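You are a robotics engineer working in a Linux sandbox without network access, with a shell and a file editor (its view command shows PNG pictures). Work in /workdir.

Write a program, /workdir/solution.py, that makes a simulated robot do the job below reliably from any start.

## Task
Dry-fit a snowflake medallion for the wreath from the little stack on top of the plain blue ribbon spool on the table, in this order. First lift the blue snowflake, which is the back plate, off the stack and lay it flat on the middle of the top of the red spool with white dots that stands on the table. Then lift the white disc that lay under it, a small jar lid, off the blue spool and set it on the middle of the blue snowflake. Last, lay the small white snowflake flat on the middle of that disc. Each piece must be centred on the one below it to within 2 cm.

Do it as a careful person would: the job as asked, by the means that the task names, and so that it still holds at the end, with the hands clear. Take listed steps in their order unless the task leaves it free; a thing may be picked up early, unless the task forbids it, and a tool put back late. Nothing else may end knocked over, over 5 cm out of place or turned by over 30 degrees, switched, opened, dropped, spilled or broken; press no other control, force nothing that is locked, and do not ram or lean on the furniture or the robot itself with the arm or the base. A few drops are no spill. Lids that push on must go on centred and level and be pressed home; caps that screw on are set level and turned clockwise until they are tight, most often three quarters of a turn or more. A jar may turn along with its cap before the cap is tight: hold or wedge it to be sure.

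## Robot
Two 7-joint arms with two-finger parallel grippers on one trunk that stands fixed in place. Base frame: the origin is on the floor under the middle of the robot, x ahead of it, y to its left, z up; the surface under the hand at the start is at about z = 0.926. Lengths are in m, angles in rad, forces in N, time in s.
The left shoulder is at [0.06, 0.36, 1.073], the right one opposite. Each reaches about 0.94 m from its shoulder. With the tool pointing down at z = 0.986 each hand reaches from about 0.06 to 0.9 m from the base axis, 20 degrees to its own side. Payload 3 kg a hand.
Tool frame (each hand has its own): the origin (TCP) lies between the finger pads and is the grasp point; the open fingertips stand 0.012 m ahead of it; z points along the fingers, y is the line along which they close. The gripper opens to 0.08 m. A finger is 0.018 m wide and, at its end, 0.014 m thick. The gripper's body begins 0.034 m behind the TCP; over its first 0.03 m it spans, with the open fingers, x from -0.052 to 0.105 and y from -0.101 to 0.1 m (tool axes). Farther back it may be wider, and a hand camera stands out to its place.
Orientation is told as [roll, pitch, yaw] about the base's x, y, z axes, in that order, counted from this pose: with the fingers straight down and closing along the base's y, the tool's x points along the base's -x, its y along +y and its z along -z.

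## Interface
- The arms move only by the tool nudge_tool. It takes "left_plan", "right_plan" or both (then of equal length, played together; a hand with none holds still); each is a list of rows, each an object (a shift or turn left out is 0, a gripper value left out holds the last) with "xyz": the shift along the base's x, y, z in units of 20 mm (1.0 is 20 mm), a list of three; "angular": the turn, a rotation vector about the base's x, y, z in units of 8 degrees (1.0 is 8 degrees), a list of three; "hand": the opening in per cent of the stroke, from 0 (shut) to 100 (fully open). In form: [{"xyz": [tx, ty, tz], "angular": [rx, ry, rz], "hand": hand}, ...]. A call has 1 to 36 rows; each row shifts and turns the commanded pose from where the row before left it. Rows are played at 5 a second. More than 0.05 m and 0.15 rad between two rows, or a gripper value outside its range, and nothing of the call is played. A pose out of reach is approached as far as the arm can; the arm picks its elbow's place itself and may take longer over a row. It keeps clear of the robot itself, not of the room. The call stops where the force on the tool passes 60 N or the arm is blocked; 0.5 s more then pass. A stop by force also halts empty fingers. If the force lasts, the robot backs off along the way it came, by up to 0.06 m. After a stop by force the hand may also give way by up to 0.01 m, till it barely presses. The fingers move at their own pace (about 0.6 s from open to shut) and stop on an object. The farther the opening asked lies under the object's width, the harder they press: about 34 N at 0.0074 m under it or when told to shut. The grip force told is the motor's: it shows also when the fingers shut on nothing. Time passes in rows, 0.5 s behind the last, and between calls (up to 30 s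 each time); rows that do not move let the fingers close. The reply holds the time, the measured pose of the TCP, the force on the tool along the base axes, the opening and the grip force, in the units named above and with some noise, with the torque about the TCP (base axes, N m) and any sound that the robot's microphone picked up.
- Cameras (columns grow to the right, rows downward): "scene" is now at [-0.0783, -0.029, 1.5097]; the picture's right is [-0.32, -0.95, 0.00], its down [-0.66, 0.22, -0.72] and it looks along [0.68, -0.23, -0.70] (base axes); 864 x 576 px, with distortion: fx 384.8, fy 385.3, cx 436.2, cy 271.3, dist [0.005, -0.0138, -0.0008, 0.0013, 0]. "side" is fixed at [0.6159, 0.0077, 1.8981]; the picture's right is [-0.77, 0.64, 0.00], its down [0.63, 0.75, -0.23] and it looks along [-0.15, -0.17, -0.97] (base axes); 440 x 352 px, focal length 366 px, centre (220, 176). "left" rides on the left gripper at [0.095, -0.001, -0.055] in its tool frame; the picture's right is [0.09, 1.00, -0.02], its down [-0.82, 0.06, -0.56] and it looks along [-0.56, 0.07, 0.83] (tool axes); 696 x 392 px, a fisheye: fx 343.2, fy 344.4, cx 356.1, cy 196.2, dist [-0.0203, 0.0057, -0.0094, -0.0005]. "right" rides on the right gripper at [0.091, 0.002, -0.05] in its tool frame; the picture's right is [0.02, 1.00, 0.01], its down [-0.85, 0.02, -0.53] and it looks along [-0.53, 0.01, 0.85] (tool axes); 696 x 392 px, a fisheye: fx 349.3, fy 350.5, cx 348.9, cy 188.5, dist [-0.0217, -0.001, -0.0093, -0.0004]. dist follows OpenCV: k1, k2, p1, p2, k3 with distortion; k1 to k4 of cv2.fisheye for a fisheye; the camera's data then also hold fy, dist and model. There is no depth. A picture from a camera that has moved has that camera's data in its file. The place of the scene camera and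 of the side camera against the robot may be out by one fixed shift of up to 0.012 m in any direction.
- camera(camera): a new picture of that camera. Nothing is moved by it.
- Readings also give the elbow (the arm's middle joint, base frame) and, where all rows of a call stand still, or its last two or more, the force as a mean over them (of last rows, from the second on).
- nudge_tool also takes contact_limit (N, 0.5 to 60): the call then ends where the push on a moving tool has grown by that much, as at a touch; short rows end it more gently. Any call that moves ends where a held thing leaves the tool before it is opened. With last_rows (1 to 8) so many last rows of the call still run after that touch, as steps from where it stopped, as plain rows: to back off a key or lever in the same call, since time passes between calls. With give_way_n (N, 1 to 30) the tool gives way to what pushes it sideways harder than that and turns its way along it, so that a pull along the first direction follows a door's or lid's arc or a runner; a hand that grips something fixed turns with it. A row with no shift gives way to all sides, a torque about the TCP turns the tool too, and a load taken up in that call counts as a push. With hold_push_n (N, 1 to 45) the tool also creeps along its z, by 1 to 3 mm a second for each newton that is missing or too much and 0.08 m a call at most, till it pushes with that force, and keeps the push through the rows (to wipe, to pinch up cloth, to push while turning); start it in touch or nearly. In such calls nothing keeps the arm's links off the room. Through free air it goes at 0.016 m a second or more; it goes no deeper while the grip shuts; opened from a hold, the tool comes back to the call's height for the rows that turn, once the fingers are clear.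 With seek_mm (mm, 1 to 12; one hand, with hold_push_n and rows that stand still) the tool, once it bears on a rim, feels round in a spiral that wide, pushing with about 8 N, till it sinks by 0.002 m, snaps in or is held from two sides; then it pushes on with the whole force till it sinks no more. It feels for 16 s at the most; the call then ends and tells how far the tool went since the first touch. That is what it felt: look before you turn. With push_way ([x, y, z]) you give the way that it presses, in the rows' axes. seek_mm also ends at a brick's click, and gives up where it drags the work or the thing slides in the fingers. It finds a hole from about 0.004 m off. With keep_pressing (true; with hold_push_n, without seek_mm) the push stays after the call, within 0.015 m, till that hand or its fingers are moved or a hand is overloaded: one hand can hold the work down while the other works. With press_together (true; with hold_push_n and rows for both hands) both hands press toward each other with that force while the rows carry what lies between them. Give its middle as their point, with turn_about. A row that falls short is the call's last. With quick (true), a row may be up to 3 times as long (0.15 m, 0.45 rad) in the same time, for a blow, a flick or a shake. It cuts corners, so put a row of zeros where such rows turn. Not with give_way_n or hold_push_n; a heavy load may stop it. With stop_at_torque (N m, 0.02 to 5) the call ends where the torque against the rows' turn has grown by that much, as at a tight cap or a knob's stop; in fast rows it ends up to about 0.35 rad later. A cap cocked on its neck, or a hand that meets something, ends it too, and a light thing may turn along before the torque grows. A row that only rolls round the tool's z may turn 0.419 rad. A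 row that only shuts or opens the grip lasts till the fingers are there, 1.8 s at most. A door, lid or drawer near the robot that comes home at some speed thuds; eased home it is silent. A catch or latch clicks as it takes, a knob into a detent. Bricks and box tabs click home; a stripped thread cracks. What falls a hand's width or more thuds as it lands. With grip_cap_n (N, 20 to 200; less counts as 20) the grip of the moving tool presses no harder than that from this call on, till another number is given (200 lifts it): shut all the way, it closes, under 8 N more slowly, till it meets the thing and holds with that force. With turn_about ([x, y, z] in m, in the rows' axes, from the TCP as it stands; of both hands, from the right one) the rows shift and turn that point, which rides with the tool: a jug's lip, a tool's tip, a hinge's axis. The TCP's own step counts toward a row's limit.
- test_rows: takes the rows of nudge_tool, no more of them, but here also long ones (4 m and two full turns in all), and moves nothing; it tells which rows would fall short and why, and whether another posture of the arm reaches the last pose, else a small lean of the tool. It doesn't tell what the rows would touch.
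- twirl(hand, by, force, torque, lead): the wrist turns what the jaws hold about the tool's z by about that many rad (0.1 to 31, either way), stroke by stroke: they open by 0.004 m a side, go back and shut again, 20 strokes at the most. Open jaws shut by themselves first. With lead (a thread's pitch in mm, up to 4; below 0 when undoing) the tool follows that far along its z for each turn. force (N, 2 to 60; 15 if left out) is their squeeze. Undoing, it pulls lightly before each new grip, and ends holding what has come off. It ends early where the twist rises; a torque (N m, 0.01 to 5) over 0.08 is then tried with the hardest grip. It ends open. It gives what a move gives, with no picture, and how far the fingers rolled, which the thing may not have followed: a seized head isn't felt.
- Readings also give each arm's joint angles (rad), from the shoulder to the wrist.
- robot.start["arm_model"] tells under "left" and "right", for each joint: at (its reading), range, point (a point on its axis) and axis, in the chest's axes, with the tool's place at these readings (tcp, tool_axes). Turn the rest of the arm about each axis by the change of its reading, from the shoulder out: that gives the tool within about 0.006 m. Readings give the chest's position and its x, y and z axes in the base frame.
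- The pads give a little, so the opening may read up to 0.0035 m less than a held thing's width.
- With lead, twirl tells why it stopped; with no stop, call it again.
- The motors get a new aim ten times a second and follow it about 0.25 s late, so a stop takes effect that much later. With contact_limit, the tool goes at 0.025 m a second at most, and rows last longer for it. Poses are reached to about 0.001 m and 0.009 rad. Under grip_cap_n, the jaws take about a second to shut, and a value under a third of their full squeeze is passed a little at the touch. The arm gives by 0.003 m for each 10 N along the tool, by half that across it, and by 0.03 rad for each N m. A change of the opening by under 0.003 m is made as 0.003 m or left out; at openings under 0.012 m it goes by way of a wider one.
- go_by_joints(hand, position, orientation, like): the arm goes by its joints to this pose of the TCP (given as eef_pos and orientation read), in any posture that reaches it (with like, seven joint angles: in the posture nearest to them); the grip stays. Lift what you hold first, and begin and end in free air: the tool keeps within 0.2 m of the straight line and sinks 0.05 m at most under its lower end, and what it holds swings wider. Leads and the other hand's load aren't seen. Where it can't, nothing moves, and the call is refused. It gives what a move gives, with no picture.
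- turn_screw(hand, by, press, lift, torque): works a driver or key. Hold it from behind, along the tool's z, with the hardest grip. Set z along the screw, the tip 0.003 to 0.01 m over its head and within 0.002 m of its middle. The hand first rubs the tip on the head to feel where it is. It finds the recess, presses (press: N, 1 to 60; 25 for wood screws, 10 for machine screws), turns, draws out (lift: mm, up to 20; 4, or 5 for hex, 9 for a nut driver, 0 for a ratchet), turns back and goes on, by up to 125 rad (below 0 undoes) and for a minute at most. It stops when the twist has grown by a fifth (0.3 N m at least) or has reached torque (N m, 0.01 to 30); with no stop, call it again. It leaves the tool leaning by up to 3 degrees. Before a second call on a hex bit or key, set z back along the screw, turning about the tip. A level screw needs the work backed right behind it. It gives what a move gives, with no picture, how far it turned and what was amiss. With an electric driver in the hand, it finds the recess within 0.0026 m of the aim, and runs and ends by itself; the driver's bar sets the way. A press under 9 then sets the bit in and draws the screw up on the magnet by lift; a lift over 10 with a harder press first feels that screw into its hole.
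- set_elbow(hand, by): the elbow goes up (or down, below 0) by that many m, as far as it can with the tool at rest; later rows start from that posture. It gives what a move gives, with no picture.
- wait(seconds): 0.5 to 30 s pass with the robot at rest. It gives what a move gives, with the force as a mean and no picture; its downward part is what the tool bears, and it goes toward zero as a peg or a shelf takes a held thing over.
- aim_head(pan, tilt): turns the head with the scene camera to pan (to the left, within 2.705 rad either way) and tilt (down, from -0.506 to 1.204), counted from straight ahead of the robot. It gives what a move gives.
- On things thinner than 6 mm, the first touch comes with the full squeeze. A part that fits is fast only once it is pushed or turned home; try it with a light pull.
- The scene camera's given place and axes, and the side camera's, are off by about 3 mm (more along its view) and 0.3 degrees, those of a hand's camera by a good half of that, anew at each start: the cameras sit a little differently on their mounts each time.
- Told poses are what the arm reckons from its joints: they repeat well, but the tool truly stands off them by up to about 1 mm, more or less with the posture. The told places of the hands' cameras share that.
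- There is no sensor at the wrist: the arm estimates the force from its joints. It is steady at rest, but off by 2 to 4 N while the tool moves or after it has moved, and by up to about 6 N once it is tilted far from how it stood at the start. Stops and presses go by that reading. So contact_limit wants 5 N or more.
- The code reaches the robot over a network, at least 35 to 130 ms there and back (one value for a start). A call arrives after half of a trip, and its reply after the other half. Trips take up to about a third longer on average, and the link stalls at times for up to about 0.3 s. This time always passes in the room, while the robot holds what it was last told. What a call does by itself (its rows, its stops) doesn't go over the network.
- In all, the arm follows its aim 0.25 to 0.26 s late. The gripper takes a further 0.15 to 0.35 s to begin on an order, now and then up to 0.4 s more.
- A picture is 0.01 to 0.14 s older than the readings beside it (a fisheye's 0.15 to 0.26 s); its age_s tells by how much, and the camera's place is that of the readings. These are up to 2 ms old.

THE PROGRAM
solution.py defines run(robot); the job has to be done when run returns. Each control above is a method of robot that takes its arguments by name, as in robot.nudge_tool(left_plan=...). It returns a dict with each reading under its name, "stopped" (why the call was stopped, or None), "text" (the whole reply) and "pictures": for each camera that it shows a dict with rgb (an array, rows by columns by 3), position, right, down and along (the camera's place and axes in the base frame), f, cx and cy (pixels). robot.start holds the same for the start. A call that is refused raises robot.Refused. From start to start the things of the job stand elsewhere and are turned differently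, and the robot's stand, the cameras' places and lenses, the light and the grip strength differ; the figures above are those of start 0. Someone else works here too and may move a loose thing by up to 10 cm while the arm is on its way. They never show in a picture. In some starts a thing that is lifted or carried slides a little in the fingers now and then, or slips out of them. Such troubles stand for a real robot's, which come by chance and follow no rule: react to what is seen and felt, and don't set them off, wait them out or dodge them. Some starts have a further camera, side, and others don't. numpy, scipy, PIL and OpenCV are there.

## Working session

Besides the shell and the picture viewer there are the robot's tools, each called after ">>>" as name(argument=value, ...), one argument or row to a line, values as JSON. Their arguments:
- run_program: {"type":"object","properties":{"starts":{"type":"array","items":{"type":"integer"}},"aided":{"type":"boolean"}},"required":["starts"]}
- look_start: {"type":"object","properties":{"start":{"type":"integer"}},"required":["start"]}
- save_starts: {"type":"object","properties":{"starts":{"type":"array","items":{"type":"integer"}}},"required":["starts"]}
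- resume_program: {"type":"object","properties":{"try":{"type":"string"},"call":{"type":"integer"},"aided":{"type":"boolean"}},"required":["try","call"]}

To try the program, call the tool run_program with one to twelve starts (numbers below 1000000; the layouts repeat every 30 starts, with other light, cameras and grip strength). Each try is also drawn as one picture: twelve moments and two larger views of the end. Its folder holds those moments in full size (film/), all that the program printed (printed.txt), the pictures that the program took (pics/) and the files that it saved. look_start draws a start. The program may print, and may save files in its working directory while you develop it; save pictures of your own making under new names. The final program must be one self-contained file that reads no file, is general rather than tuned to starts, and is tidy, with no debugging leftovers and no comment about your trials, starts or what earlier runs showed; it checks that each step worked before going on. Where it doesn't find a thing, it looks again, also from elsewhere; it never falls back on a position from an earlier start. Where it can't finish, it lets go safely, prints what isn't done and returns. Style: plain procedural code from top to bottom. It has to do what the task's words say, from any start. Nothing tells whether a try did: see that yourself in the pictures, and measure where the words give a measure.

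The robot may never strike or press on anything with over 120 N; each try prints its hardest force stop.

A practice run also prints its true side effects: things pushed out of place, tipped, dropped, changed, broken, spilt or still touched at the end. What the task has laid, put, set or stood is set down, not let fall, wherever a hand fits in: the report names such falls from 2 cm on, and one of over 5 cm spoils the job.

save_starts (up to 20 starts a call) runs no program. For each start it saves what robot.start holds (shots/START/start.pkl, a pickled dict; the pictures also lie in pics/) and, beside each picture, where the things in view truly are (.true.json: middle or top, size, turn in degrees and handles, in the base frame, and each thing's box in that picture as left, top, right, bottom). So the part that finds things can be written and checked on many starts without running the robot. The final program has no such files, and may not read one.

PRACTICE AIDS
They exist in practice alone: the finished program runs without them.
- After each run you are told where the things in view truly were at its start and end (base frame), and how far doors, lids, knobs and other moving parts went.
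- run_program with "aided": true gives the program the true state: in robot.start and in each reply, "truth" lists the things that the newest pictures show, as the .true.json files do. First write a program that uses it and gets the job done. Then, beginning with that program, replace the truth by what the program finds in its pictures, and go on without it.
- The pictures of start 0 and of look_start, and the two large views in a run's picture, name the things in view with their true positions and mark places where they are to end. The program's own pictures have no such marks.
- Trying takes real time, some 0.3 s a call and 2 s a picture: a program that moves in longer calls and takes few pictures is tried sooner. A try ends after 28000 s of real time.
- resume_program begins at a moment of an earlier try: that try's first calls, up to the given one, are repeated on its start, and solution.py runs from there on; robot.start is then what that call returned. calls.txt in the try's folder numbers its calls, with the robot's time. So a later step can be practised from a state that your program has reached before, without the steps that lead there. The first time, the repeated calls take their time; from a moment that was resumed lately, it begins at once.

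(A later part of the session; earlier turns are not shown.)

>>> run_program(
  starts=[223,230,231,232,233,234,235,236,237,238,239],
)

```text
start 223: the program ran to its end; ended at 220 s after 113 calls; force stops 0; side effects: none; picture: runs/045_start223/film.png
truly, at the start (base frame, m): blue snowflake ornament middle [0.7, 0.145, 0.918], turned -90.0 degrees; spare dotted ribbon spool middle [0.788, -0.11, 0.871], turned 54.0 degrees; white jar lid middle [0.7, 0.145, 0.91], turned -90.0 degrees; white snowflake ornament middle [0.55, -0.059, 0.839], turned 174.0 degrees; red mesh roll middle [0.558, 0.275, 0.968], turned 58.0 degrees; red hat mesh square middle [0.749, -0.331, 0.863], its own corners [[0.621, -0.294, 0.897], [0.625, -0.371, 0.912], [0.877, -0.364, 0.914], [0.873, -0.281, 0.898]], 54% lying open; mesh petal middle [0.934, -0.034, 0.862], its own corners [[0.936, 0.042, 0.857], [0.923, -0.106, 0.867], [0.933, -0.107, 0.872], [0.943, 0.041, 0.858]], 61% lying open; spare plain ribbon spool middle [0.7, 0.145, 0.871], turned -90.0 degrees; mesh petal middle [0.963, -0.08, 0.865], its own corners [[0.953, -0.02, 0.867], [0.96, -0.154, 0.866], [0.974, -0.153, 0.872], [0.966, -0.02, 0.874]], 62% lying open; mesh square middle [0.789, -0.5, 0.863], its own corners [[0.658, -0.472, 0.897], [0.667, -0.549, 0.912], [0.919, -0.524, 0.914], [0.909, -0.441, 0.898]], 54% lying open; mesh petal middle [1.002, -0.125, 0.853], its own corners [[0.978, -0.063, 0.859], [1.015, -0.204, 0.854], [1.028, -0.201, 0.857], [0.991, -0.06, 0.862]], 66% lying open; mesh petal middle [1.014, -0.081, 0.868], its own corners [[0.992, -0.009, 0.868], [1.025, -0.171, 0.877], [1.038, -0.168, 0.878], [1.005, -0.007, 0.871]], 69% lying open; mesh petal middle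 [1.022, -0.026, 0.879], its own corners [[0.99, 0.04, 0.869], [1.046, -0.111, 0.894], [1.058, -0.106, 0.892], [1.002, 0.044, 0.872]], 67% lying open; zip tie middle [0.94, 0.105, 0.865]
truly, at the end (base frame, m): blue snowflake ornament middle [0.788, -0.109, 0.906], turned -130.0 degrees; spare dotted ribbon spool middle [0.788, -0.11, 0.871], turned 54.0 degrees; white jar lid middle [0.789, -0.109, 0.914], turned -110.0 degrees; white snowflake ornament middle [0.789, -0.109, 0.921], turned 174.0 degrees; red mesh roll middle [0.558, 0.275, 0.968], turned 58.0 degrees
The medallion is stacked.

start 230: the program ran to its end; ended at 209 s after 117 calls; force stops 0; side effects: none; picture: runs/045_start230/film.png
truly, at the start (base frame, m): blue snowflake ornament middle [0.719, 0.052, 0.833], turned -83.0 degrees; spare dotted ribbon spool middle [0.725, -0.04, 0.852], turned -62.0 degrees; white jar lid middle [0.721, 0.062, 0.825], turned -90.0 degrees; white snowflake ornament middle [0.483, 0.146, 0.819], turned 90.0 degrees; white mesh roll middle [0.551, 0.3, 0.949], turned -31.0 degrees; red hat mesh square middle [0.767, -0.336, 0.843], its own corners [[0.641, -0.299, 0.877], [0.645, -0.375, 0.892], [0.893, -0.369, 0.894], [0.889, -0.286, 0.878]], 54% lying open; spare plain ribbon spool middle [0.721, 0.132, 0.852], turned -90.0 degrees; mesh square middle [0.805, -0.501, 0.843], its own corners [[0.677, -0.473, 0.877], [0.686, -0.549, 0.892], [0.933, -0.525, 0.894], [0.923, -0.444, 0.878]], 54% lying open
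truly, at the end (base frame, m): blue snowflake ornament middle [0.726, -0.04, 0.886], turned -83.0 degrees; spare dotted ribbon spool middle [0.726, -0.041, 0.852], turned -62.0 degrees; white jar lid middle [0.727, -0.04, 0.893], turned -130.0 degrees; white snowflake ornament middle [0.729, -0.041, 0.901], turned 90.0 degrees; white mesh roll middle [0.551, 0.3, 0.949], turned -31.0 degrees
The medallion is stacked.

start 231: the program ran to its end; ended at 193 s after 111 calls; force stops 0; side effects: none; picture: runs/045_start231/film.png
truly, at the start (base frame, m): blue snowflake ornament middle [0.66, 0.069, 0.937], turned -92.0 degrees; spare dotted ribbon spool middle [0.722, -0.062, 0.89], turned -116.0 degrees; white jar lid middle [0.66, 0.069, 0.929], turned -92.0 degrees; white snowflake ornament middle [0.447, -0.063, 0.856], turned -158.0 degrees; spare plain ribbon spool middle [0.66, 0.069, 0.89], turned -92.0 degrees; red hat mesh square middle [0.694, -0.407, 0.88], its own corners [[0.568, -0.366, 0.915], [0.569, -0.443, 0.929], [0.821, -0.443, 0.931], [0.819, -0.36, 0.915]], 54% lying open; wire clip middle [0.786, 0.433, 0.868], turned -105.0 degrees; wire clip jaw middle [0.778, 0.432, 0.864], turned to -0.0 degrees (shut 0.0, open 30.0); left mouse button middle [0.737, 0.504, 0.88], slid to -0.0 (shut 0.0, open 0.001); mesh petal middle [0.887, -0.116, 0.879], its own corners [[0.891, -0.041, 0.875], [0.874, -0.187, 0.884], [0.884, -0.189, 0.889], [0.898, -0.042, 0.875]], 61% lying open; wire clip middle [0.78, 0.452, 0.861], turned 71.0 degrees; scroll wheel middle [0.731, 0.517, 0.877], turned to 0.0 degrees (shut 0.0, open 360.0); wire clip jaw middle [0.788, 0.453, 0.861], turned to -0.0 degrees (shut 0.0, open 30.0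); right mouse button middle [0.735, 0.531, 0.88], slid to -0.0 (shut 0.0, open 0.001); mesh petal middle [0.915, -0.163, 0.882], its own corners [[0.906, -0.103, 0.885], [0.91, -0.236, 0.883], [0.923, -0.236, 0.889], [0.919, -0.103, 0.891]], 62% lying open; wire clip middle [0.802, 0.47, 0.861], turned 74.0 degrees
truly, at the end (base frame, m): blue snowflake ornament middle [0.723, -0.063, 0.925], turned -91.0 degrees; spare dotted ribbon spool middle [0.722, -0.062, 0.89], turned -116.0 degrees; white jar lid middle [0.724, -0.063, 0.933], turned -92.0 degrees; white snowflake ornament middle [0.724, -0.061, 0.941], turned -158.0 degrees; white mesh roll middle [0.544, 0.795, 0.983], turned -82.0 degrees
truly, parts that move: wire clip jaw turns from 0 (shut) to 30 (open) degrees: -0 at the start, -0 to -0 on the way, -0 at the end; left mouse button slides from 0 (shut) to 1 (open) mm: -0 at the start, -0 to -0 on the way, -0 at the end; scroll wheel turns from 0 (shut) to 360 (open) degrees: 0 at the start, 0 to 0 on the way, 0 at the end; wire clip jaw turns from 0 (shut) to 30 (open) degrees: -0 at the start, -0 to -0 on the way, -0 at the end; right mouse button slides from 0 (shut) to 1 (open) mm: -0 at the start, -0 to -0 on the way, -0 at the end
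The medallion is stacked.

start 232: the program ran to its end; ended at 187 s after 110 calls; force stops 0; side effects: none; picture: runs/045_start232/film.png
truly, at the start (base frame, m): blue snowflake ornament middle [0.627, 0.208, 1.04], turned -83.0 degrees; spare dotted ribbon spool middle [0.613, 0.004, 0.987], turned -19.0 degrees; white jar lid middle [0.627, 0.208, 1.031], turned -83.0 degrees; white snowflake ornament middle [0.368, -0.042, 0.949], turned -79.0 degrees; spare plain ribbon spool middle [0.627, 0.208, 0.987], turned -83.0 degrees; red hat mesh square middle [0.741, -0.3, 0.975], its own corners [[0.598, -0.276, 1.013], [0.612, -0.36, 1.029], [0.884, -0.319, 1.032], [0.868, -0.229, 1.014]], 54% lying open; mesh petal middle [0.902, 0.045, 0.975], its own corners [[0.895, 0.127, 0.97], [0.9, -0.034, 0.98], [0.91, -0.034, 0.986], [0.902, 0.127, 0.97]], 61% lying open; mesh petal middle [0.939, -0.001, 0.978], its own corners [[0.92, 0.062, 0.981], [0.946, -0.081, 0.979], [0.96, -0.079, 0.986], [0.935, 0.064, 0.987]], 62% lying open
truly, at the end (base frame, m): blue snowflake ornament middle [0.614, 0.004, 1.026], turned -83.0 degrees; spare dotted ribbon spool middle [0.613, 0.004, 0.987], turned -19.0 degrees; white jar lid middle [0.614, 0.004, 1.035], turned -83.0 degrees; white snowflake ornament middle [0.613, 0.003, 1.044], turned -79.0 degrees
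The medallion is stacked.

start 233: the program ran to its end; ended at 205 s after 111 calls; force stops 0; side effects: none; picture: runs/045_start233/film.png
truly, at the start (base frame, m): blue snowflake ornament middle [0.697, 0.062, 0.971], turned -95.0 degrees; spare dotted ribbon spool middle [0.726, -0.24, 0.922], turned -56.0 degrees; white jar lid middle [0.697, 0.062, 0.963], turned -95.0 degrees; white snowflake ornament middle [0.557, 0.052, 0.886], turned 166.0 degrees; glue bottle middle [0.549, 0.259, 0.975], turned 85.0 degrees; spare plain ribbon spool middle [0.697, 0.062, 0.922], turned -95.0 degrees; red hat mesh square middle [0.706, -0.45, 0.912], its own corners [[0.572, -0.398, 0.95], [0.569, -0.482, 0.965], [0.84, -0.497, 0.968], [0.843, -0.407, 0.95]], 54% lying open; mesh petal middle [0.93, -0.15, 0.911], its own corners [[0.939, -0.069, 0.907], [0.912, -0.225, 0.916], [0.922, -0.227, 0.921], [0.946, -0.07, 0.907]], 61% lying open; mesh petal middle [0.957, -0.201, 0.914], its own corners [[0.951, -0.136, 0.917], [0.947, -0.28, 0.916], [0.962, -0.28, 0.922], [0.965, -0.137, 0.924]], 62% lying open
truly, at the end (base frame, m): blue snowflake ornament middle [0.726, -0.241, 0.959], turned -95.0 degrees; spare dotted ribbon spool middle [0.726, -0.24, 0.922], turned -56.0 degrees; white jar lid middle [0.726, -0.24, 0.967], turned -95.0 degrees; white snowflake ornament middle [0.725, -0.242, 0.975], turned 172.0 degrees
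truly, parts that move: wire clip jaw turns from 0 (shut) to 30 (open) degrees: -0 at the start, -0 to -0 on the way, -0 at the end
The medallion is stacked.

start 234: the program ran to its end; ended at 211 s after 112 calls; force stops 0; side effects: none; picture: runs/045_start234/film.png
truly, at the start (base frame, m): blue snowflake ornament middle [0.709, 0.081, 0.902], turned -95.0 degrees; spare dotted ribbon spool middle [0.772, -0.216, 0.856], turned -104.0 degrees; white jar lid middle [0.709, 0.081, 0.894], turned -95.0 degrees; white snowflake ornament middle [0.501, -0.026, 0.823], turned 63.0 degrees; glue bottle middle [0.581, 0.2, 0.905], turned -122.0 degrees; red mesh roll middle [0.542, -0.185, 0.939], turned 58.0 degrees; spare plain ribbon spool middle [0.709, 0.081, 0.856], turned -95.0 degrees; wire clip jaw middle [0.851, 0.438, 0.831], turned to -0.0 degrees (shut 0.0, open 30.0); wire clip middle [0.858, 0.438, 0.835], turned -109.0 degrees; red hat mesh square middle [0.714, -0.398, 0.847], its own corners [[0.589, -0.349, 0.882], [0.586, -0.427, 0.897], [0.838, -0.443, 0.899], [0.842, -0.359, 0.883]], 54% lying open; left mouse button middle [0.816, 0.513, 0.846], slid to -0.0 (shut 0.0, open 0.001); wire clip middle [0.854, 0.458, 0.828], turned 67.0 degrees; scroll wheel middle [0.811, 0.526, 0.843], turned to 0.0 degrees (shut 0.0, open 360.0); cutting mat middle [0.929, 0.158, 0.822], turned -95.0 degrees; right mouse button middle [0.815, 0.539, 0.846], slid to -0.0 (shut 0.0, open 0.001); wire clip middle [0.877, 0.474, 0.828], turned 70.0 degrees
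truly, at the end (base frame, m): blue snowflake ornament middle [0.771, -0.215, 0.89], turned -5.0 degrees; spare dotted ribbon spool middle [0.772, -0.216, 0.856], turned -104.0 degrees; white jar lid middle [0.77, -0.216, 0.898], turned 154.0 degrees; white snowflake ornament middle [0.77, -0.217, 0.906], turned 63.0 degrees
truly, parts that move: wire clip jaw turns from 0 (shut) to 30 (open) degrees: -0 at the start, -0 to -0 on the way, -0 at the end; left mouse button slides from 0 (shut) to 1 (open) mm: -0 at the start, -0 to -0 on the way, -0 at the end; scroll wheel turns from 0 (shut) to 360 (open) degrees: 0 at the start, 0 to 0 on the way, 0 at the end; right mouse button slides from 0 (shut) to 1 (open) mm: -0 at the start, -0 to -0 on the way, -0 at the end
The medallion is stacked.

start 235: the program ran to its end; ended at 183 s after 110 calls; force stops 0; side effects: none; picture: runs/045_start235/film.png
truly, at the start (base frame, m): blue snowflake ornament middle [0.676, 0.194, 0.941], turned -86.0 degrees; spare dotted ribbon spool middle [0.655, 0.051, 0.893], turned 44.0 degrees; white jar lid middle [0.676, 0.194, 0.933], turned -86.0 degrees; white snowflake ornament middle [0.486, 0.183, 0.86], turned -69.0 degrees; spare plain ribbon spool middle [0.676, 0.194, 0.893], turned -86.0 degrees; red hat mesh square middle [0.759, -0.281, 0.884], its own corners [[0.628, -0.253, 0.919], [0.637, -0.33, 0.934], [0.89, -0.305, 0.936], [0.88, -0.221, 0.92]], 54% lying open; mesh petal middle [0.924, 0.03, 0.883], its own corners [[0.92, 0.107, 0.878], [0.918, -0.042, 0.888], [0.927, -0.043, 0.893], [0.928, 0.107, 0.879]], 61% lying open; mesh petal middle [0.956, -0.014, 0.886], its own corners [[0.941, 0.046, 0.888], [0.959, -0.088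, 0.887], [0.972, -0.086, 0.894], [0.955, 0.047, 0.895]], 62% lying open
truly, at the end (base frame, m): blue snowflake ornament middle [0.655, 0.051, 0.929], turned -86.0 degrees; spare dotted ribbon spool middle [0.655, 0.051, 0.893], turned 44.0 degrees; white jar lid middle [0.658, 0.052, 0.937], turned -86.0 degrees; white snowflake ornament middle [0.657, 0.052, 0.945], turned -69.0 degrees
The medallion is stacked.

start 236: the program ran to its end; ended at 212 s after 117 calls; force stops 0; side effects: none; picture: runs/045_start236/film.png
truly, at the start (base frame, m): blue snowflake ornament middle [0.648, 0.003, 0.822], turned -95.0 degrees; spare dotted ribbon spool middle [0.649, -0.136, 0.841], turned 113.0 degrees; white jar lid middle [0.649, 0.013, 0.814], turned -95.0 degrees; white snowflake ornament middle [0.414, 0.103, 0.809], turned -8.0 degrees; white mesh roll middle [0.496, 0.3, 0.934], turned 138.0 degrees; red hat mesh square middle [0.662, -0.382, 0.832], its own corners [[0.54, -0.336, 0.866], [0.538, -0.411, 0.88], [0.783, -0.425, 0.883], [0.786, -0.344, 0.867]], 54% lying open; spare plain ribbon spool middle [0.655, 0.083, 0.841], turned -95.0 degrees; wire clip middle [0.798, 0.431, 0.821], turned -109.0 degrees; wire clip jaw middle [0.791, 0.431, 0.817], turned to -0.0 degrees (shut 0.0, open 30.0); left mouse button middle [0.756, 0.503, 0.83], slid to -0.0 (shut 0.0, open 0.001); wire clip middle [0.794, 0.451, 0.814], turned 68.0 degrees; scroll wheel middle [0.751, 0.516, 0.827], turned to 0.0 degrees (shut 0.0, open 360.0); right mouse button middle [0.755, 0.529, 0.83], slid to -0.0 (shut 0.0, open 0.001); mesh petal middle [0.866, -0.11, 0.832], its own corners [[0.875, -0.037, 0.827], [0.85, -0.179, 0.836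], [0.859, -0.181, 0.841], [0.881, -0.038, 0.827]], 61% lying open; wire clip middle [0.816, 0.467, 0.814], turned 71.0 degrees; computer mouse middle [0.782, 0.517, 0.825], turned -89.0 degrees
truly, at the end (base frame, m): blue snowflake ornament middle [0.649, -0.136, 0.875], turned -85.0 degrees; spare dotted ribbon spool middle [0.649, -0.136, 0.841], turned 113.0 degrees; white jar lid middle [0.649, -0.135, 0.882], turned 165.0 degrees; white snowflake ornament middle [0.649, -0.134, 0.89], turned -8.0 degrees; white mesh roll middle [0.496, 0.3, 0.934], turned 138.0 degrees
truly, parts that move: wire clip jaw turns from 0 (shut) to 30 (open) degrees: -0 at the start, -0 to -0 on the way, -0 at the end; left mouse button slides from 0 (shut) to 1 (open) mm: -0 at the start, -0 to -0 on the way, -0 at the end; scroll wheel turns from 0 (shut) to 360 (open) degrees: 0 at the start, 0 to 0 on the way, 0 at the end; right mouse button slides from 0 (shut) to 1 (open) mm: -0 at the start, -0 to -0 on the way, -0 at the end
The medallion is stacked.

start 237: the program ran to its end; ended at 196 s after 111 calls; force stops 0; side effects: none; picture: runs/045_start237/film.png
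truly, at the start (base frame, m): blue snowflake ornament middle [0.636, 0.082, 1.01], turned -88.0 degrees; spare dotted ribbon spool middle [0.623, -0.187, 0.959], turned 120.0 degrees; white jar lid middle [0.636, 0.082, 1.001], turned -88.0 degrees; white snowflake ornament middle [0.398, -0.037, 0.923], turned -45.0 degrees; spare plain ribbon spool middle [0.636, 0.082, 0.959], turned -88.0 degrees; cutting mat middle [0.866, 0.198, 0.921], turned -88.0 degrees; red hat mesh square middle [0.711, -0.442, 0.949], its own corners [[0.568, -0.406, 0.988], [0.576, -0.492, 1.004], [0.854, -0.473, 1.006], [0.846, -0.38, 0.989]], 55% lying open
truly, at the end (base frame, m): blue snowflake ornament middle [0.623, -0.187, 0.997], turned -88.0 degrees; spare dotted ribbon spool middle [0.623, -0.187, 0.959], turned 120.0 degrees; white jar lid middle [0.625, -0.191, 1.006], turned -88.0 degrees; white snowflake ornament middle [0.626, -0.19, 1.014], turned -45.0 degrees
The medallion is stacked.

start 238: the program ran to its end; ended at 210 s after 116 calls; force stops 0; side effects: none; picture: runs/045_start238/film.png
truly, at the start (base frame, m): blue snowflake ornament middle [0.652, 0.008, 0.984], turned -94.0 degrees; spare dotted ribbon spool middle [0.677, -0.256, 0.934], turned 159.0 degrees; white jar lid middle [0.652, 0.008, 0.976], turned -94.0 degrees; white snowflake ornament middle [0.43, 0.057, 0.899], turned 131.0 degrees; spare plain ribbon spool middle [0.652, 0.008, 0.934], turned -94.0 degrees; wire clip jaw middle [0.798, 0.393, 0.909], turned to -0.0 degrees (shut 0.0, open 30.0); wire clip middle [0.807, 0.394, 0.912], turned -107.0 degrees; left mouse button middle [0.758, 0.474, 0.923], slid to -0.0 (shut 0.0, open 0.001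); wire clip middle [0.8, 0.416, 0.905], turned 68.0 degrees; scroll wheel middle [0.752, 0.488, 0.92], turned to 0.0 degrees (shut 0.0, open 360.0); right mouse button middle [0.757, 0.502, 0.923], slid to -0.0 (shut 0.0, open 0.001); wire clip middle [0.824, 0.434, 0.905], turned 71.0 degrees; cutting mat middle [0.887, 0.095, 0.898], turned -94.0 degrees; computer mouse middle [0.786, 0.489, 0.917], turned -88.0 degrees; wire clip jaw middle [0.833, 0.435, 0.905], turned to -0.0 degrees (shut 0.0, open 30.0); wire clip middle [0.844, 0.419, 0.905], turned 63.0 degrees
truly, at the end (base frame, m): blue snowflake ornament middle [0.675, -0.256, 0.972], turned -93.0 degrees; spare dotted ribbon spool middle [0.677, -0.258, 0.934], turned 159.0 degrees; white jar lid middle [0.677, -0.259, 0.98], turned -93.0 degrees; white snowflake ornament middle [0.677, -0.259, 0.988], turned 132.0 degrees; red mesh roll middle [0.604, 0.787, 1.026], turned -175.0 degrees
truly, parts that move: wire clip jaw turns from 0 (shut) to 30 (open) degrees: -0 at the start, -0 to -0 on the way, -0 at the end; left mouse button slides from 0 (shut) to 1 (open) mm: -0 at the start, -0 to -0 on the way, -0 at the end; scroll wheel turns from 0 (shut) to 360 (open) degrees: 0 at the start, 0 to 0 on the way, 0 at the end; right mouse button slides from 0 (shut) to 1 (open) mm: -0 at the start, -0 to -0 on the way, -0 at the end; wire clip jaw turns from 0 (shut) to 30 (open) degrees: -0 at the start, -0 to -0 on the way, -0 at the end
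The medallion is stacked.

start 239: the program ran to its end; ended at 197 s after 110 calls; force stops 0; side effects: none; picture: runs/045_start239/film.png
truly, at the start (base frame, m): blue snowflake ornament middle [0.626, 0.133, 0.994], turned -87.0 degrees; spare dotted ribbon spool middle [0.699, -0.013, 0.943], turned -19.0 degrees; white jar lid middle [0.626, 0.133, 0.985], turned -87.0 degrees; white snowflake ornament middle [0.396, -0.234, 0.907], turned -34.0 degrees; red hat mesh square middle [0.707, -0.384, 0.934], its own corners [[0.565, -0.35, 0.971], [0.574, -0.435, 0.988], [0.849, -0.412, 0.99], [0.839, -0.321, 0.972]], 54% lying open; spare plain ribbon spool middle [0.626, 0.133, 0.943], turned -87.0 degrees; mesh petal middle [0.892, -0.049, 0.933], its own corners [[0.889, 0.034, 0.928], [0.884, -0.127, 0.938], [0.894, -0.128, 0.944], [0.897, 0.034, 0.928]], 61% lying open; mesh petal middle [0.926, -0.097, 0.936], its own corners [[0.911, -0.032, 0.939], [0.927, -0.178, 0.937], [0.942, -0.176, 0.944], [0.925, -0.031, 0.946]], 62% lying open; funnel middle [0.406, -0.468, 0.971], turned 128.0 degrees; mesh petal middle [0.971, -0.143, 0.923], its own corners [[0.942, -0.077, 0.929], [0.99, -0.229, 0.925], [1.003, -0.225, 0.927], [0.955, -0.073, 0.933]], 66% lying open; mesh petal middle [0.982, -0.095, 0.939], its own corners [[0.954, -0.018, 0.939], [0.999, -0.192, 0.949], [1.013, -0.189, 0.951], [0.968, -0.015, 0.942]], 69% lying open; wire clip middle [0.731, 0.543, 0.92], turned -100.0 degrees; wire clip jaw middle [0.723, 0.541, 0.916], turned to -0.0 degrees (shut 0.0, open 30.0); cutting mat middle [0.852, 0.251, 0.906], turned -87.0 degrees; mesh square middle [0.76, -0.565, 0.934], its own corners [[0.616, -0.542, 0.971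], [0.63, -0.626, 0.988], [0.903, -0.584, 0.99], [0.887, -0.494, 0.972]], 54% lying open; mesh petal middle [0.987, -0.034, 0.951], its own corners [[0.949, 0.036, 0.941], [1.018, -0.126, 0.968], [1.031, -0.12, 0.966], [0.962, 0.041, 0.944]], 67% lying open
truly, at the end (base frame, m): blue snowflake ornament middle [0.699, -0.013, 0.981], turned -87.0 degrees; spare dotted ribbon spool middle [0.699, -0.013, 0.943], turned -19.0 degrees; white jar lid middle [0.698, -0.017, 0.989], turned -87.0 degrees; white snowflake ornament middle [0.699, -0.017, 0.998], turned -34.0 degrees; funnel middle [0.406, -0.468, 0.971], turned 128.0 degrees
truly, parts that move: wire clip jaw turns from 0 (shut) to 30 (open) degrees: -0 at the start, -0 to -0 on the way, -0 at the end
The medallion is stacked.
```

```bash
cd /workdir; cmp solution.py /tmp/final_v2.py
```

```text
(no output)
```

>>> run_program(
  starts=[3003,3012,3013,3017,3018,3020,3024,3026,3011,3009,3002,3015],
)

```text
start 3003: the program ran to its end; ended at 217 s after 117 calls; force stops 0; side effects: none; picture: runs/046_start3003/film.png
truly, at the start (base frame, m): blue snowflake ornament middle [0.696, -0.081, 0.824], turned -92.0 degrees; spare dotted ribbon spool middle [0.776, -0.16, 0.843], turned 173.0 degrees; white jar lid middle [0.699, -0.062, 0.816], turned -96.0 degrees; white snowflake ornament middle [0.512, -0.191, 0.81], turned -99.0 degrees; red hat mesh square middle [0.703, -0.463, 0.834], its own corners [[0.581, -0.413, 0.868], [0.577, -0.489, 0.883], [0.825, -0.509, 0.885], [0.829, -0.427, 0.869]], 54% lying open; mesh square middle [0.723, -0.632, 0.834], its own corners [[0.598, -0.591, 0.868], [0.599, -0.667, 0.883], [0.848, -0.67, 0.885], [0.847, -0.588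, 0.869]], 54% lying open; spare plain ribbon spool middle [0.707, 0.008, 0.843], turned -96.0 degrees
truly, at the end (base frame, m): blue snowflake ornament middle [0.776, -0.16, 0.877], turned -92.0 degrees; spare dotted ribbon spool middle [0.776, -0.16, 0.843], turned 173.0 degrees; white jar lid middle [0.776, -0.16, 0.884], turned -96.0 degrees; white snowflake ornament middle [0.776, -0.16, 0.892], turned -99.0 degrees; white mesh roll middle [0.662, 0.72, 0.935], turned 116.0 degrees
The medallion is stacked.

start 3012: the program ran to its end; ended at 222 s after 118 calls; force stops 0; side effects: none; picture: runs/046_start3012/film.png
truly, at the start (base frame, m): blue snowflake ornament middle [0.69, 0.089, 0.823], turned -85.0 degrees; spare dotted ribbon spool middle [0.671, 0.012, 0.841], turned -16.0 degrees; white jar lid middle [0.689, 0.099, 0.815], turned -85.0 degrees; white snowflake ornament middle [0.426, -0.125, 0.809], turned 126.0 degrees; funnel middle [0.549, -0.304, 0.865], turned -28.0 degrees; glue bottle middle [0.534, 0.204, 0.89], turned -32.0 degrees; red hat mesh square middle [0.768, -0.288, 0.833], its own corners [[0.641, -0.262, 0.867], [0.651, -0.336, 0.881], [0.895, -0.31, 0.883], [0.884, -0.229, 0.868]], 54% lying open; spare plain ribbon spool middle [0.683, 0.169, 0.841], turned -85.0 degrees; wire clip jaw middle [0.758, 0.534, 0.817], turned to -0.0 degrees (shut 0.0, open 30.0); wire clip middle [0.765, 0.536, 0.821], turned -100.0 degrees; left mouse button middle [0.713, 0.6, 0.831], slid to -0.0 (shut 0.0, open 0.001); wire clip middle [0.758, 0.554, 0.815], turned 77.0 degrees; scroll wheel middle [0.706, 0.612, 0.829], turned to 0.0 degrees (shut 0.0, open 360.0); mesh square middle [0.819, -0.448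, 0.833], its own corners [[0.691, -0.431, 0.867], [0.706, -0.505, 0.881], [0.947, -0.461, 0.883], [0.931, -0.381, 0.868]], 54% lying open; wire clip jaw middle [0.766, 0.556, 0.815], turned to -0.0 degrees (shut 0.0, open 30.0); right mouse button middle [0.708, 0.625, 0.831], slid to -0.0 (shut 0.0, open 0.001)
truly, at the end (base frame, m): blue snowflake ornament middle [0.671, 0.011, 0.875], turned -85.0 degrees; spare dotted ribbon spool middle [0.671, 0.011, 0.841], turned -16.0 degrees; white jar lid middle [0.673, 0.01, 0.883], turned -87.0 degrees; white snowflake ornament middle [0.672, 0.009, 0.89], turned 126.0 degrees; red mesh roll middle [0.485, 0.868, 0.928], turned 56.0 degrees; funnel middle [0.549, -0.304, 0.865], turned -28.0 degrees; left mouse button middle [0.713, 0.6, 0.831], slid to -0.0 (shut 0.0, open 0.001)
truly, parts that move: wire clip jaw turns from 0 (shut) to 30 (open) degrees: -0 at the start, -0 to -0 on the way, -0 at the end; left mouse button slides from 0 (shut) to 1 (open) mm: -0 at the start, -0 to -0 on the way, -0 at the end; scroll wheel turns from 0 (shut) to 360 (open) degrees: 0 at the start, 0 to 0 on the way, 0 at the end; wire clip jaw turns from 0 (shut) to 30 (open) degrees: -0 at the start, -0 to -0 on the way, -0 at the end; right mouse button slides from 0 (shut) to 1 (open) mm: -0 at the start, -0 to -0 on the way, -0 at the end
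The medallion is stacked.

start 3013: the program ran to its end; ended at 206 s after 111 calls; force stops 0; side effects: none; picture: runs/046_start3013/film.png
truly, at the start (base frame, m): blue snowflake ornament middle [0.7, 0.145, 0.918], turned -90.0 degrees; spare dotted ribbon spool middle [0.788, -0.11, 0.871], turned 54.0 degrees; white jar lid middle [0.7, 0.145, 0.91], turned -90.0 degrees; white snowflake ornament middle [0.55, -0.059, 0.839], turned 174.0 degrees; spare plain ribbon spool middle [0.7, 0.145, 0.871], turned -90.0 degrees; red hat mesh square middle [0.749, -0.331, 0.863], its own corners [[0.621, -0.294, 0.897], [0.625, -0.371, 0.912], [0.877, -0.364, 0.914], [0.873, -0.281, 0.898]], 54% lying open
truly, at the end (base frame, m): blue snowflake ornament middle [0.787, -0.11, 0.906], turned -101.0 degrees; spare dotted ribbon spool middle [0.788, -0.11, 0.871], turned 54.0 degrees; white jar lid middle [0.788, -0.109, 0.914], turned -110.0 degrees; white snowflake ornament middle [0.787, -0.109, 0.921], turned 174.0 degrees
The medallion is stacked.

start 3017: the program ran to its end; ended at 198 s after 112 calls; force stops 0; side effects: none; picture: runs/046_start3017/film.png
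truly, at the start (base frame, m): blue snowflake ornament middle [0.688, 0.087, 0.919], turned -95.0 degrees; spare dotted ribbon spool middle [0.677, -0.084, 0.872], turned -112.0 degrees; white jar lid middle [0.688, 0.087, 0.912], turned -95.0 degrees; white snowflake ornament middle [0.497, -0.093, 0.839], turned 64.0 degrees; white mesh roll middle [0.543, 0.202, 0.964], turned 143.0 degrees; red hat mesh square middle [0.695, -0.388, 0.863], its own corners [[0.571, -0.34, 0.897], [0.568, -0.417, 0.912], [0.819, -0.432, 0.914], [0.822, -0.349, 0.898]], 54% lying open; spare plain ribbon spool middle [0.688, 0.087, 0.872], turned -95.0 degrees; mesh square middle [0.719, -0.559, 0.863], its own corners [[0.592, -0.519, 0.897], [0.595, -0.596, 0.912], [0.845, -0.594, 0.914], [0.843, -0.511, 0.898]], 54% lying open; mesh petal middle [0.904, -0.111, 0.862], its own corners [[0.913, -0.036, 0.858], [0.887, -0.181, 0.867], [0.896, -0.183, 0.872], [0.919, -0.037, 0.858]], 61% lying open; mesh petal middle [0.928, -0.159, 0.865], its own corners [[0.923, -0.098, 0.868], [0.919, -0.231, 0.866], [0.933, -0.232, 0.872], [0.936, -0.099, 0.874]], 62% lying open
truly, at the end (base frame, m): blue snowflake ornament middle [0.678, -0.085, 0.908], turned -145.0 degrees; spare dotted ribbon spool middle [0.677, -0.084, 0.872], turned -112.0 degrees; white jar lid middle [0.68, -0.085, 0.916], turned -25.0 degrees; white snowflake ornament middle [0.68, -0.085, 0.923], turned 63.0 degrees
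The medallion is stacked.

start 3018: the program ran to its end; ended at 206 s after 116 calls; force stops 0; side effects: none; picture: runs/046_start3018/film.png
truly, at the start (base frame, m): blue snowflake ornament middle [0.732, 0.038, 0.83], turned -93.0 degrees; spare dotted ribbon spool middle [0.701, -0.031, 0.849], turned -83.0 degrees; white jar lid middle [0.729, 0.047, 0.822], turned -85.0 degrees; white snowflake ornament middle [0.516, 0.007, 0.817], turned 156.0 degrees; red hat mesh square middle [0.81, -0.348, 0.841], its own corners [[0.68, -0.322, 0.875], [0.69, -0.398, 0.889], [0.939, -0.371, 0.892], [0.928, -0.288, 0.876]], 54% lying open; spare plain ribbon spool middle [0.723, 0.117, 0.849], turned -85.0 degrees
truly, at the end (base frame, m): blue snowflake ornament middle [0.701, -0.033, 0.883], turned -94.0 degrees; spare dotted ribbon spool middle [0.701, -0.032, 0.849], turned -83.0 degrees; white jar lid middle [0.7, -0.033, 0.891], turned -85.0 degrees; white snowflake ornament middle [0.7, -0.033, 0.899], turned 155.0 degrees
The medallion is stacked.

start 3020: the program ran to its end; ended at 215 s after 117 calls; force stops 0; side effects: none; picture: runs/046_start3020/film.png
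truly, at the start (base frame, m): blue snowflake ornament middle [0.717, 0.054, 0.833], turned -79.0 degrees; spare dotted ribbon spool middle [0.725, -0.04, 0.852], turned -62.0 degrees; white jar lid middle [0.721, 0.061, 0.825], turned -90.0 degrees; white snowflake ornament middle [0.483, 0.146, 0.819], turned 90.0 degrees; glue bottle middle [0.567, 0.325, 0.9], turned -174.0 degrees; spare plain ribbon spool middle [0.721, 0.132, 0.852], turned -90.0 degrees; red hat mesh square middle [0.767, -0.336, 0.843], its own corners [[0.641, -0.299, 0.877], [0.645, -0.375, 0.892], [0.893, -0.369, 0.894], [0.889, -0.286, 0.878]], 54% lying open; wire clip middle [0.835, 0.495, 0.831], turned -104.0 degrees; wire clip jaw middle [0.828, 0.493, 0.827], turned to -0.0 degrees (shut 0.0, open 30.0); cutting mat middle [0.93, 0.226, 0.818], turned -90.0 degrees; zip tie middle [0.953, 0.137, 0.845]
truly, at the end (base frame, m): blue snowflake ornament middle [0.725, -0.041, 0.886], turned -64.0 degrees; spare dotted ribbon spool middle [0.725, -0.04, 0.852], turned -62.0 degrees; white jar lid middle [0.722, -0.043, 0.893], turned -90.0 degrees; white snowflake ornament middle [0.722, -0.044, 0.901], turned 90.0 degrees
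truly, parts that move: wire clip jaw turns from 0 (shut) to 30 (open) degrees: -0 at the start, -0 to -0 on the way, -0 at the end
The medallion is stacked.

start 3024: the program ran to its end; ended at 209 s after 111 calls; force stops 0; side effects: none; picture: runs/046_start3024/film.png
truly, at the start (base frame, m): blue snowflake ornament middle [0.709, 0.081, 0.902], turned -95.0 degrees; spare dotted ribbon spool middle [0.772, -0.216, 0.856], turned -104.0 degrees; white jar lid middle [0.709, 0.081, 0.894], turned -95.0 degrees; white snowflake ornament middle [0.501, -0.026, 0.823], turned 63.0 degrees; red mesh roll middle [0.542, -0.185, 0.939], turned 58.0 degrees; glue bottle middle [0.581, 0.2, 0.905], turned -122.0 degrees; red hat mesh square middle [0.714, -0.398, 0.847], its own corners [[0.589, -0.349, 0.882], [0.586, -0.427, 0.897], [0.838, -0.443, 0.899], [0.842, -0.359, 0.883]], 54% lying open; spare plain ribbon spool middle [0.709, 0.081, 0.856], turned -95.0 degrees; mesh square middle [0.737, -0.57, 0.847], its own corners [[0.609, -0.53, 0.882], [0.612, -0.607, 0.897], [0.865, -0.606, 0.899], [0.862, -0.522, 0.883]], 54% lying open; mesh petal middle [0.925, -0.119, 0.846], its own corners [[0.935, -0.043, 0.842], [0.908, -0.189, 0.851], [0.917, -0.191, 0.856], [0.941, -0.045, 0.842]], 61% lying open; mesh petal middle [0.95, -0.167, 0.849], its own corners [[0.945, -0.107, 0.852], [0.941, -0.241, 0.85], [0.954, -0.241, 0.857], [0.958, -0.107, 0.858]], 62% lying open; mesh petal middle [0.984, -0.215, 0.837], its own corners [[0.967, -0.151, 0.843], [0.99, -0.296, 0.839], [1.003, -0.294, 0.841], [0.98, -0.15, 0.846]], 66% lying open; mesh petal middle [1.001, -0.173, 0.852], its own corners [[0.986, -0.1, 0.852], [1.004, -0.264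, 0.861], [1.017, -0.262, 0.863], [0.999, -0.098, 0.855]], 69% lying open
truly, at the end (base frame, m): blue snowflake ornament middle [0.771, -0.216, 0.89], turned -15.0 degrees; spare dotted ribbon spool middle [0.772, -0.216, 0.856], turned -104.0 degrees; white jar lid middle [0.771, -0.217, 0.898], turned 154.0 degrees; white snowflake ornament middle [0.771, -0.218, 0.906], turned 63.0 degrees
The medallion is stacked.

start 3026: the program ran to its end; ended at 208 s after 117 calls; force stops 0; side effects: none; picture: runs/046_start3026/film.png
truly, at the start (base frame, m): blue snowflake ornament middle [0.646, -0.001, 0.822], turned -90.0 degrees; spare dotted ribbon spool middle [0.649, -0.136, 0.841], turned 113.0 degrees; white jar lid middle [0.649, 0.013, 0.814], turned -95.0 degrees; white snowflake ornament middle [0.414, 0.103, 0.809], turned -8.0 degrees; spare plain ribbon spool middle [0.655, 0.083, 0.841], turned -95.0 degrees; red hat mesh square middle [0.662, -0.382, 0.832], its own corners [[0.54, -0.336, 0.866], [0.538, -0.411, 0.88], [0.783, -0.425, 0.883], [0.786, -0.344, 0.867]], 54% lying open; wire clip jaw middle [0.791, 0.431, 0.817], turned to -0.0 degrees (shut 0.0, open 30.0); wire clip middle [0.798, 0.431, 0.821], turned -109.0 degrees; left mouse button middle [0.756, 0.503, 0.83], slid to -0.0 (shut 0.0, open 0.001); wire clip middle [0.794, 0.451, 0.814], turned 68.0 degrees; wire clip jaw middle [0.802, 0.451, 0.814], turned to -0.0 degrees (shut 0.0, open 30.0); scroll wheel middle [0.751, 0.516, 0.827], turned to 0.0 degrees (shut 0.0, open 360.0); right mouse button middle [0.755, 0.529, 0.83], slid to -0.0 (shut 0.0, open 0.001); wire clip middle [0.816, 0.467, 0.814], turned 71.0 degrees; computer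 mouse middle [0.782, 0.517, 0.825], turned -89.0 degrees; wire clip jaw middle [0.824, 0.467, 0.814], turned to -0.0 degrees (shut 0.0, open 30.0)
truly, at the end (base frame, m): blue snowflake ornament middle [0.649, -0.134, 0.875], turned -80.0 degrees; spare dotted ribbon spool middle [0.649, -0.136, 0.841], turned 113.0 degrees; white jar lid middle [0.65, -0.137, 0.882], turned 174.0 degrees; white snowflake ornament middle [0.649, -0.137, 0.89], turned -8.0 degrees; mesh square middle [0.685, -0.549, 0.832], its own corners [[0.561, -0.511, 0.866], [0.564, -0.586, 0.88], [0.81, -0.584, 0.883], [0.807, -0.502, 0.867]], 54% lying open
truly, parts that move: wire clip jaw turns from 0 (shut) to 30 (open) degrees: -0 at the start, -0 to -0 on the way, -0 at the end; left mouse button slides from 0 (shut) to 1 (open) mm: -0 at the start, -0 to -0 on the way, -0 at the end; wire clip jaw turns from 0 (shut) to 30 (open) degrees: -0 at the start, -0 to -0 on the way, -0 at the end; scroll wheel turns from 0 (shut) to 360 (open) degrees: 0 at the start, 0 to 0 on the way, 0 at the end; right mouse button slides from 0 (shut) to 1 (open) mm: -0 at the start, -0 to -0 on the way, -0 at the end; wire clip jaw turns from 0 (shut) to 30 (open) degrees: -0 at the start, -0 to -0 on the way, -0 at the end
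The medallion is stacked.

start 3011: the program ran to its end; ended at 210 s after 114 calls; force stops 0; side effects: none; picture: runs/046_start3011/film.png
truly, at the start (base frame, m): blue snowflake ornament middle [0.653, 0.118, 0.864], turned -84.0 degrees; spare dotted ribbon spool middle [0.638, -0.02, 0.857], turned -101.0 degrees; white jar lid middle [0.654, 0.114, 0.83], turned -84.0 degrees; white snowflake ornament middle [0.545, -0.107, 0.825], turned 26.0 degrees; glue bottle middle [0.475, -0.317, 0.906], turned -25.0 degrees; red hat mesh square middle [0.741, -0.281, 0.849], its own corners [[0.611, -0.257, 0.883], [0.622, -0.333, 0.898], [0.871, -0.301, 0.9], [0.859, -0.219, 0.884]], 54% lying open; spare plain ribbon spool middle [0.647, 0.185, 0.857], turned -84.0 degrees; mesh square middle [0.796, -0.444, 0.849], its own corners [[0.664, -0.429, 0.883], [0.681, -0.504, 0.898], [0.927, -0.455, 0.9], [0.909, -0.374, 0.884]], 54% lying open
truly, at the end (base frame, m): blue snowflake ornament middle [0.638, -0.021, 0.892], turned -94.0 degrees; spare dotted ribbon spool middle [0.638, -0.02, 0.857], turned -101.0 degrees; white jar lid middle [0.642, -0.015, 0.899], turned -83.0 degrees; white snowflake ornament middle [0.641, -0.016, 0.907], turned 26.0 degrees
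The medallion is stacked.

start 3009: the program ran to its end; ended at 200 s after 111 calls; force stops 0; side effects: none; picture: runs/046_start3009/film.png
truly, at the start (base frame, m): blue snowflake ornament middle [0.694, 0.135, 0.918], turned -90.0 degrees; spare dotted ribbon spool middle [0.761, -0.029, 0.871], turned 3.0 degrees; white jar lid middle [0.694, 0.135, 0.91], turned -90.0 degrees; white snowflake ornament middle [0.535, -0.127, 0.838], turned -144.0 degrees; glue bottle middle [0.522, 0.274, 0.921], turned -91.0 degrees; funnel middle [0.508, -0.335, 0.897], turned 54.0 degrees; spare plain ribbon spool middle [0.694, 0.135, 0.871], turned -90.0 degrees; red hat mesh square middle [0.746, -0.344, 0.862], its own corners [[0.616, -0.307, 0.897], [0.621, -0.385, 0.912], [0.875, -0.376, 0.914], [0.87, -0.292, 0.898]], 54% lying open; wire clip jaw middle [0.801, 0.506, 0.846], turned to -0.0 degrees (shut 0.0, open 30.0); wire clip middle [0.808, 0.508, 0.85], turned -103.0 degrees; left mouse button middle [0.758, 0.578, 0.86], slid to -0.0 (shut 0.0, open 0.001); wire clip middle [0.801, 0.527, 0.843], turned 73.0 degrees; scroll wheel middle [0.752, 0.591, 0.858], turned to 0.0 degrees (shut 0.0, open 360.0); wire clip jaw middle [0.81, 0.528, 0.843], turned to -0.0 degrees (shut 0.0, open 30.0); right mouse button middle [0.755, 0.604, 0.86], slid to -0.0 (shut 0.0, open 0.001); wire clip middle [0.823, 0.546, 0.843], turned 76.0 degrees
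truly, at the end (base frame, m): blue snowflake ornament middle [0.761, -0.029, 0.906], turned -89.0 degrees; spare dotted ribbon spool middle [0.761, -0.029, 0.871], turned 3.0 degrees; white jar lid middle [0.766, -0.031, 0.914], turned 90.0 degrees; white snowflake ornament middle [0.766, -0.033, 0.921], turned -144.0 degrees; funnel middle [0.508, -0.335, 0.897], turned 54.0 degrees; glue bottle middle [0.522, 0.274, 0.921], turned -91.0 degrees
truly, parts that move: wire clip jaw turns from 0 (shut) to 30 (open) degrees: -0 at the start, -0 to -0 on the way, -0 at the end; left mouse button slides from 0 (shut) to 1 (open) mm: -0 at the start, -0 to -0 on the way, -0 at the end; scroll wheel turns from 0 (shut) to 360 (open) degrees: 0 at the start, 0 to 0 on the way, 0 at the end; wire clip jaw turns from 0 (shut) to 30 (open) degrees: -0 at the start, -0 to -0 on the way, -0 at the end; right mouse button slides from 0 (shut) to 1 (open) mm: -0 at the start, -0 to -0 on the way, -0 at the end
The medallion is stacked.

start 3002: the program ran to its end; ended at 195 s after 111 calls; force stops 0; side effects: none; picture: runs/046_start3002/film.png
truly, at the start (base frame, m): blue snowflake ornament middle [0.69, 0.026, 1.064], turned -96.0 degrees; spare dotted ribbon spool middle [0.642, -0.229, 1.01], turned 52.0 degrees; white jar lid middle [0.69, 0.026, 1.055], turned -96.0 degrees; white snowflake ornament middle [0.4, -0.28, 0.972], turned -20.0 degrees; white mesh roll middle [0.472, -0.458, 1.114], turned -139.0 degrees; spare plain ribbon spool middle [0.69, 0.026, 1.01], turned -96.0 degrees; red hat mesh square middle [0.691, -0.497, 0.998], its own corners [[0.556, -0.442, 1.036], [0.552, -0.528, 1.052], [0.827, -0.547, 1.055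], [0.832, -0.455, 1.037]], 55% lying open
truly, at the end (base frame, m): blue snowflake ornament middle [0.642, -0.23, 1.051], turned -96.0 degrees; spare dotted ribbon spool middle [0.642, -0.229, 1.01], turned 52.0 degrees; white jar lid middle [0.641, -0.231, 1.06], turned -96.0 degrees; white snowflake ornament middle [0.641, -0.231, 1.069], turned -20.0 degrees; white mesh roll middle [0.472, -0.458, 1.114], turned -139.0 degrees
The medallion is stacked.

start 3015: the program ran to its end; ended at 217 s after 117 calls; force stops 0; side effects: none; picture: runs/046_start3015/film.png
truly, at the start (base frame, m): blue snowflake ornament middle [0.694, 0.031, 0.811], turned -88.0 degrees; spare dotted ribbon spool middle [0.666, -0.152, 0.83], turned -138.0 degrees; white jar lid middle [0.694, 0.049, 0.804], turned -87.0 degrees; white snowflake ornament middle [0.541, -0.176, 0.798], turned -94.0 degrees; spare plain ribbon spool middle [0.69, 0.119, 0.83], turned -87.0 degrees; red hat mesh square middle [0.759, -0.338, 0.822], its own corners [[0.634, -0.308, 0.855], [0.641, -0.382, 0.869], [0.884, -0.364, 0.872], [0.877, -0.284, 0.856]], 54% lying open; wire clip middle [0.785, 0.48, 0.81], turned -101.0 degrees; wire clip jaw middle [0.778, 0.479, 0.806], turned to -0.0 degrees (shut 0.0, open 30.0); cutting mat middle [0.891, 0.222, 0.797], turned -87.0 degrees; wire clip middle [0.778, 0.498, 0.803], turned 75.0 degrees; wire clip jaw middle [0.786, 0.5, 0.803], turned to -0.0 degrees (shut 0.0, open 30.0); left mouse button middle [0.734, 0.545, 0.82], slid to -0.0 (shut 0.0, open 0.001); zip tie middle [0.917, 0.135, 0.824]; mesh square middle [0.805, -0.499, 0.822], its own corners [[0.678, -0.478, 0.855], [0.69, -0.552, 0.869], [0.932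, -0.516, 0.872], [0.918, -0.437, 0.856]], 54% lying open; scroll wheel middle [0.727, 0.557, 0.817], turned to 0.0 degrees (shut 0.0, open 360.0); wire clip middle [0.798, 0.517, 0.803], turned 78.0 degrees
truly, at the end (base frame, m): blue snowflake ornament middle [0.666, -0.151, 0.864], turned -88.0 degrees; spare dotted ribbon spool middle [0.666, -0.152, 0.83], turned -138.0 degrees; white jar lid middle [0.67, -0.151, 0.871], turned -87.0 degrees; white snowflake ornament middle [0.669, -0.151, 0.878], turned -94.0 degrees
truly, parts that move: wire clip jaw turns from 0 (shut) to 30 (open) degrees: -0 at the start, -0 to -0 on the way, -0 at the end; wire clip jaw turns from 0 (shut) to 30 (open) degrees: -0 at the start, -0 to -0 on the way, -0 at the end; left mouse button slides from 0 (shut) to 1 (open) mm: -0 at the start, -0 to -0 on the way, -0 at the end; scroll wheel turns from 0 (shut) to 360 (open) degrees: 0 at the start, 0 to 0 on the way, 0 at the end; wire clip jaw turns from 0 (shut) to 30 (open) degrees: -0 at the start, -0 to -0 on the way, -0 at the end
The medallion is stacked.
```

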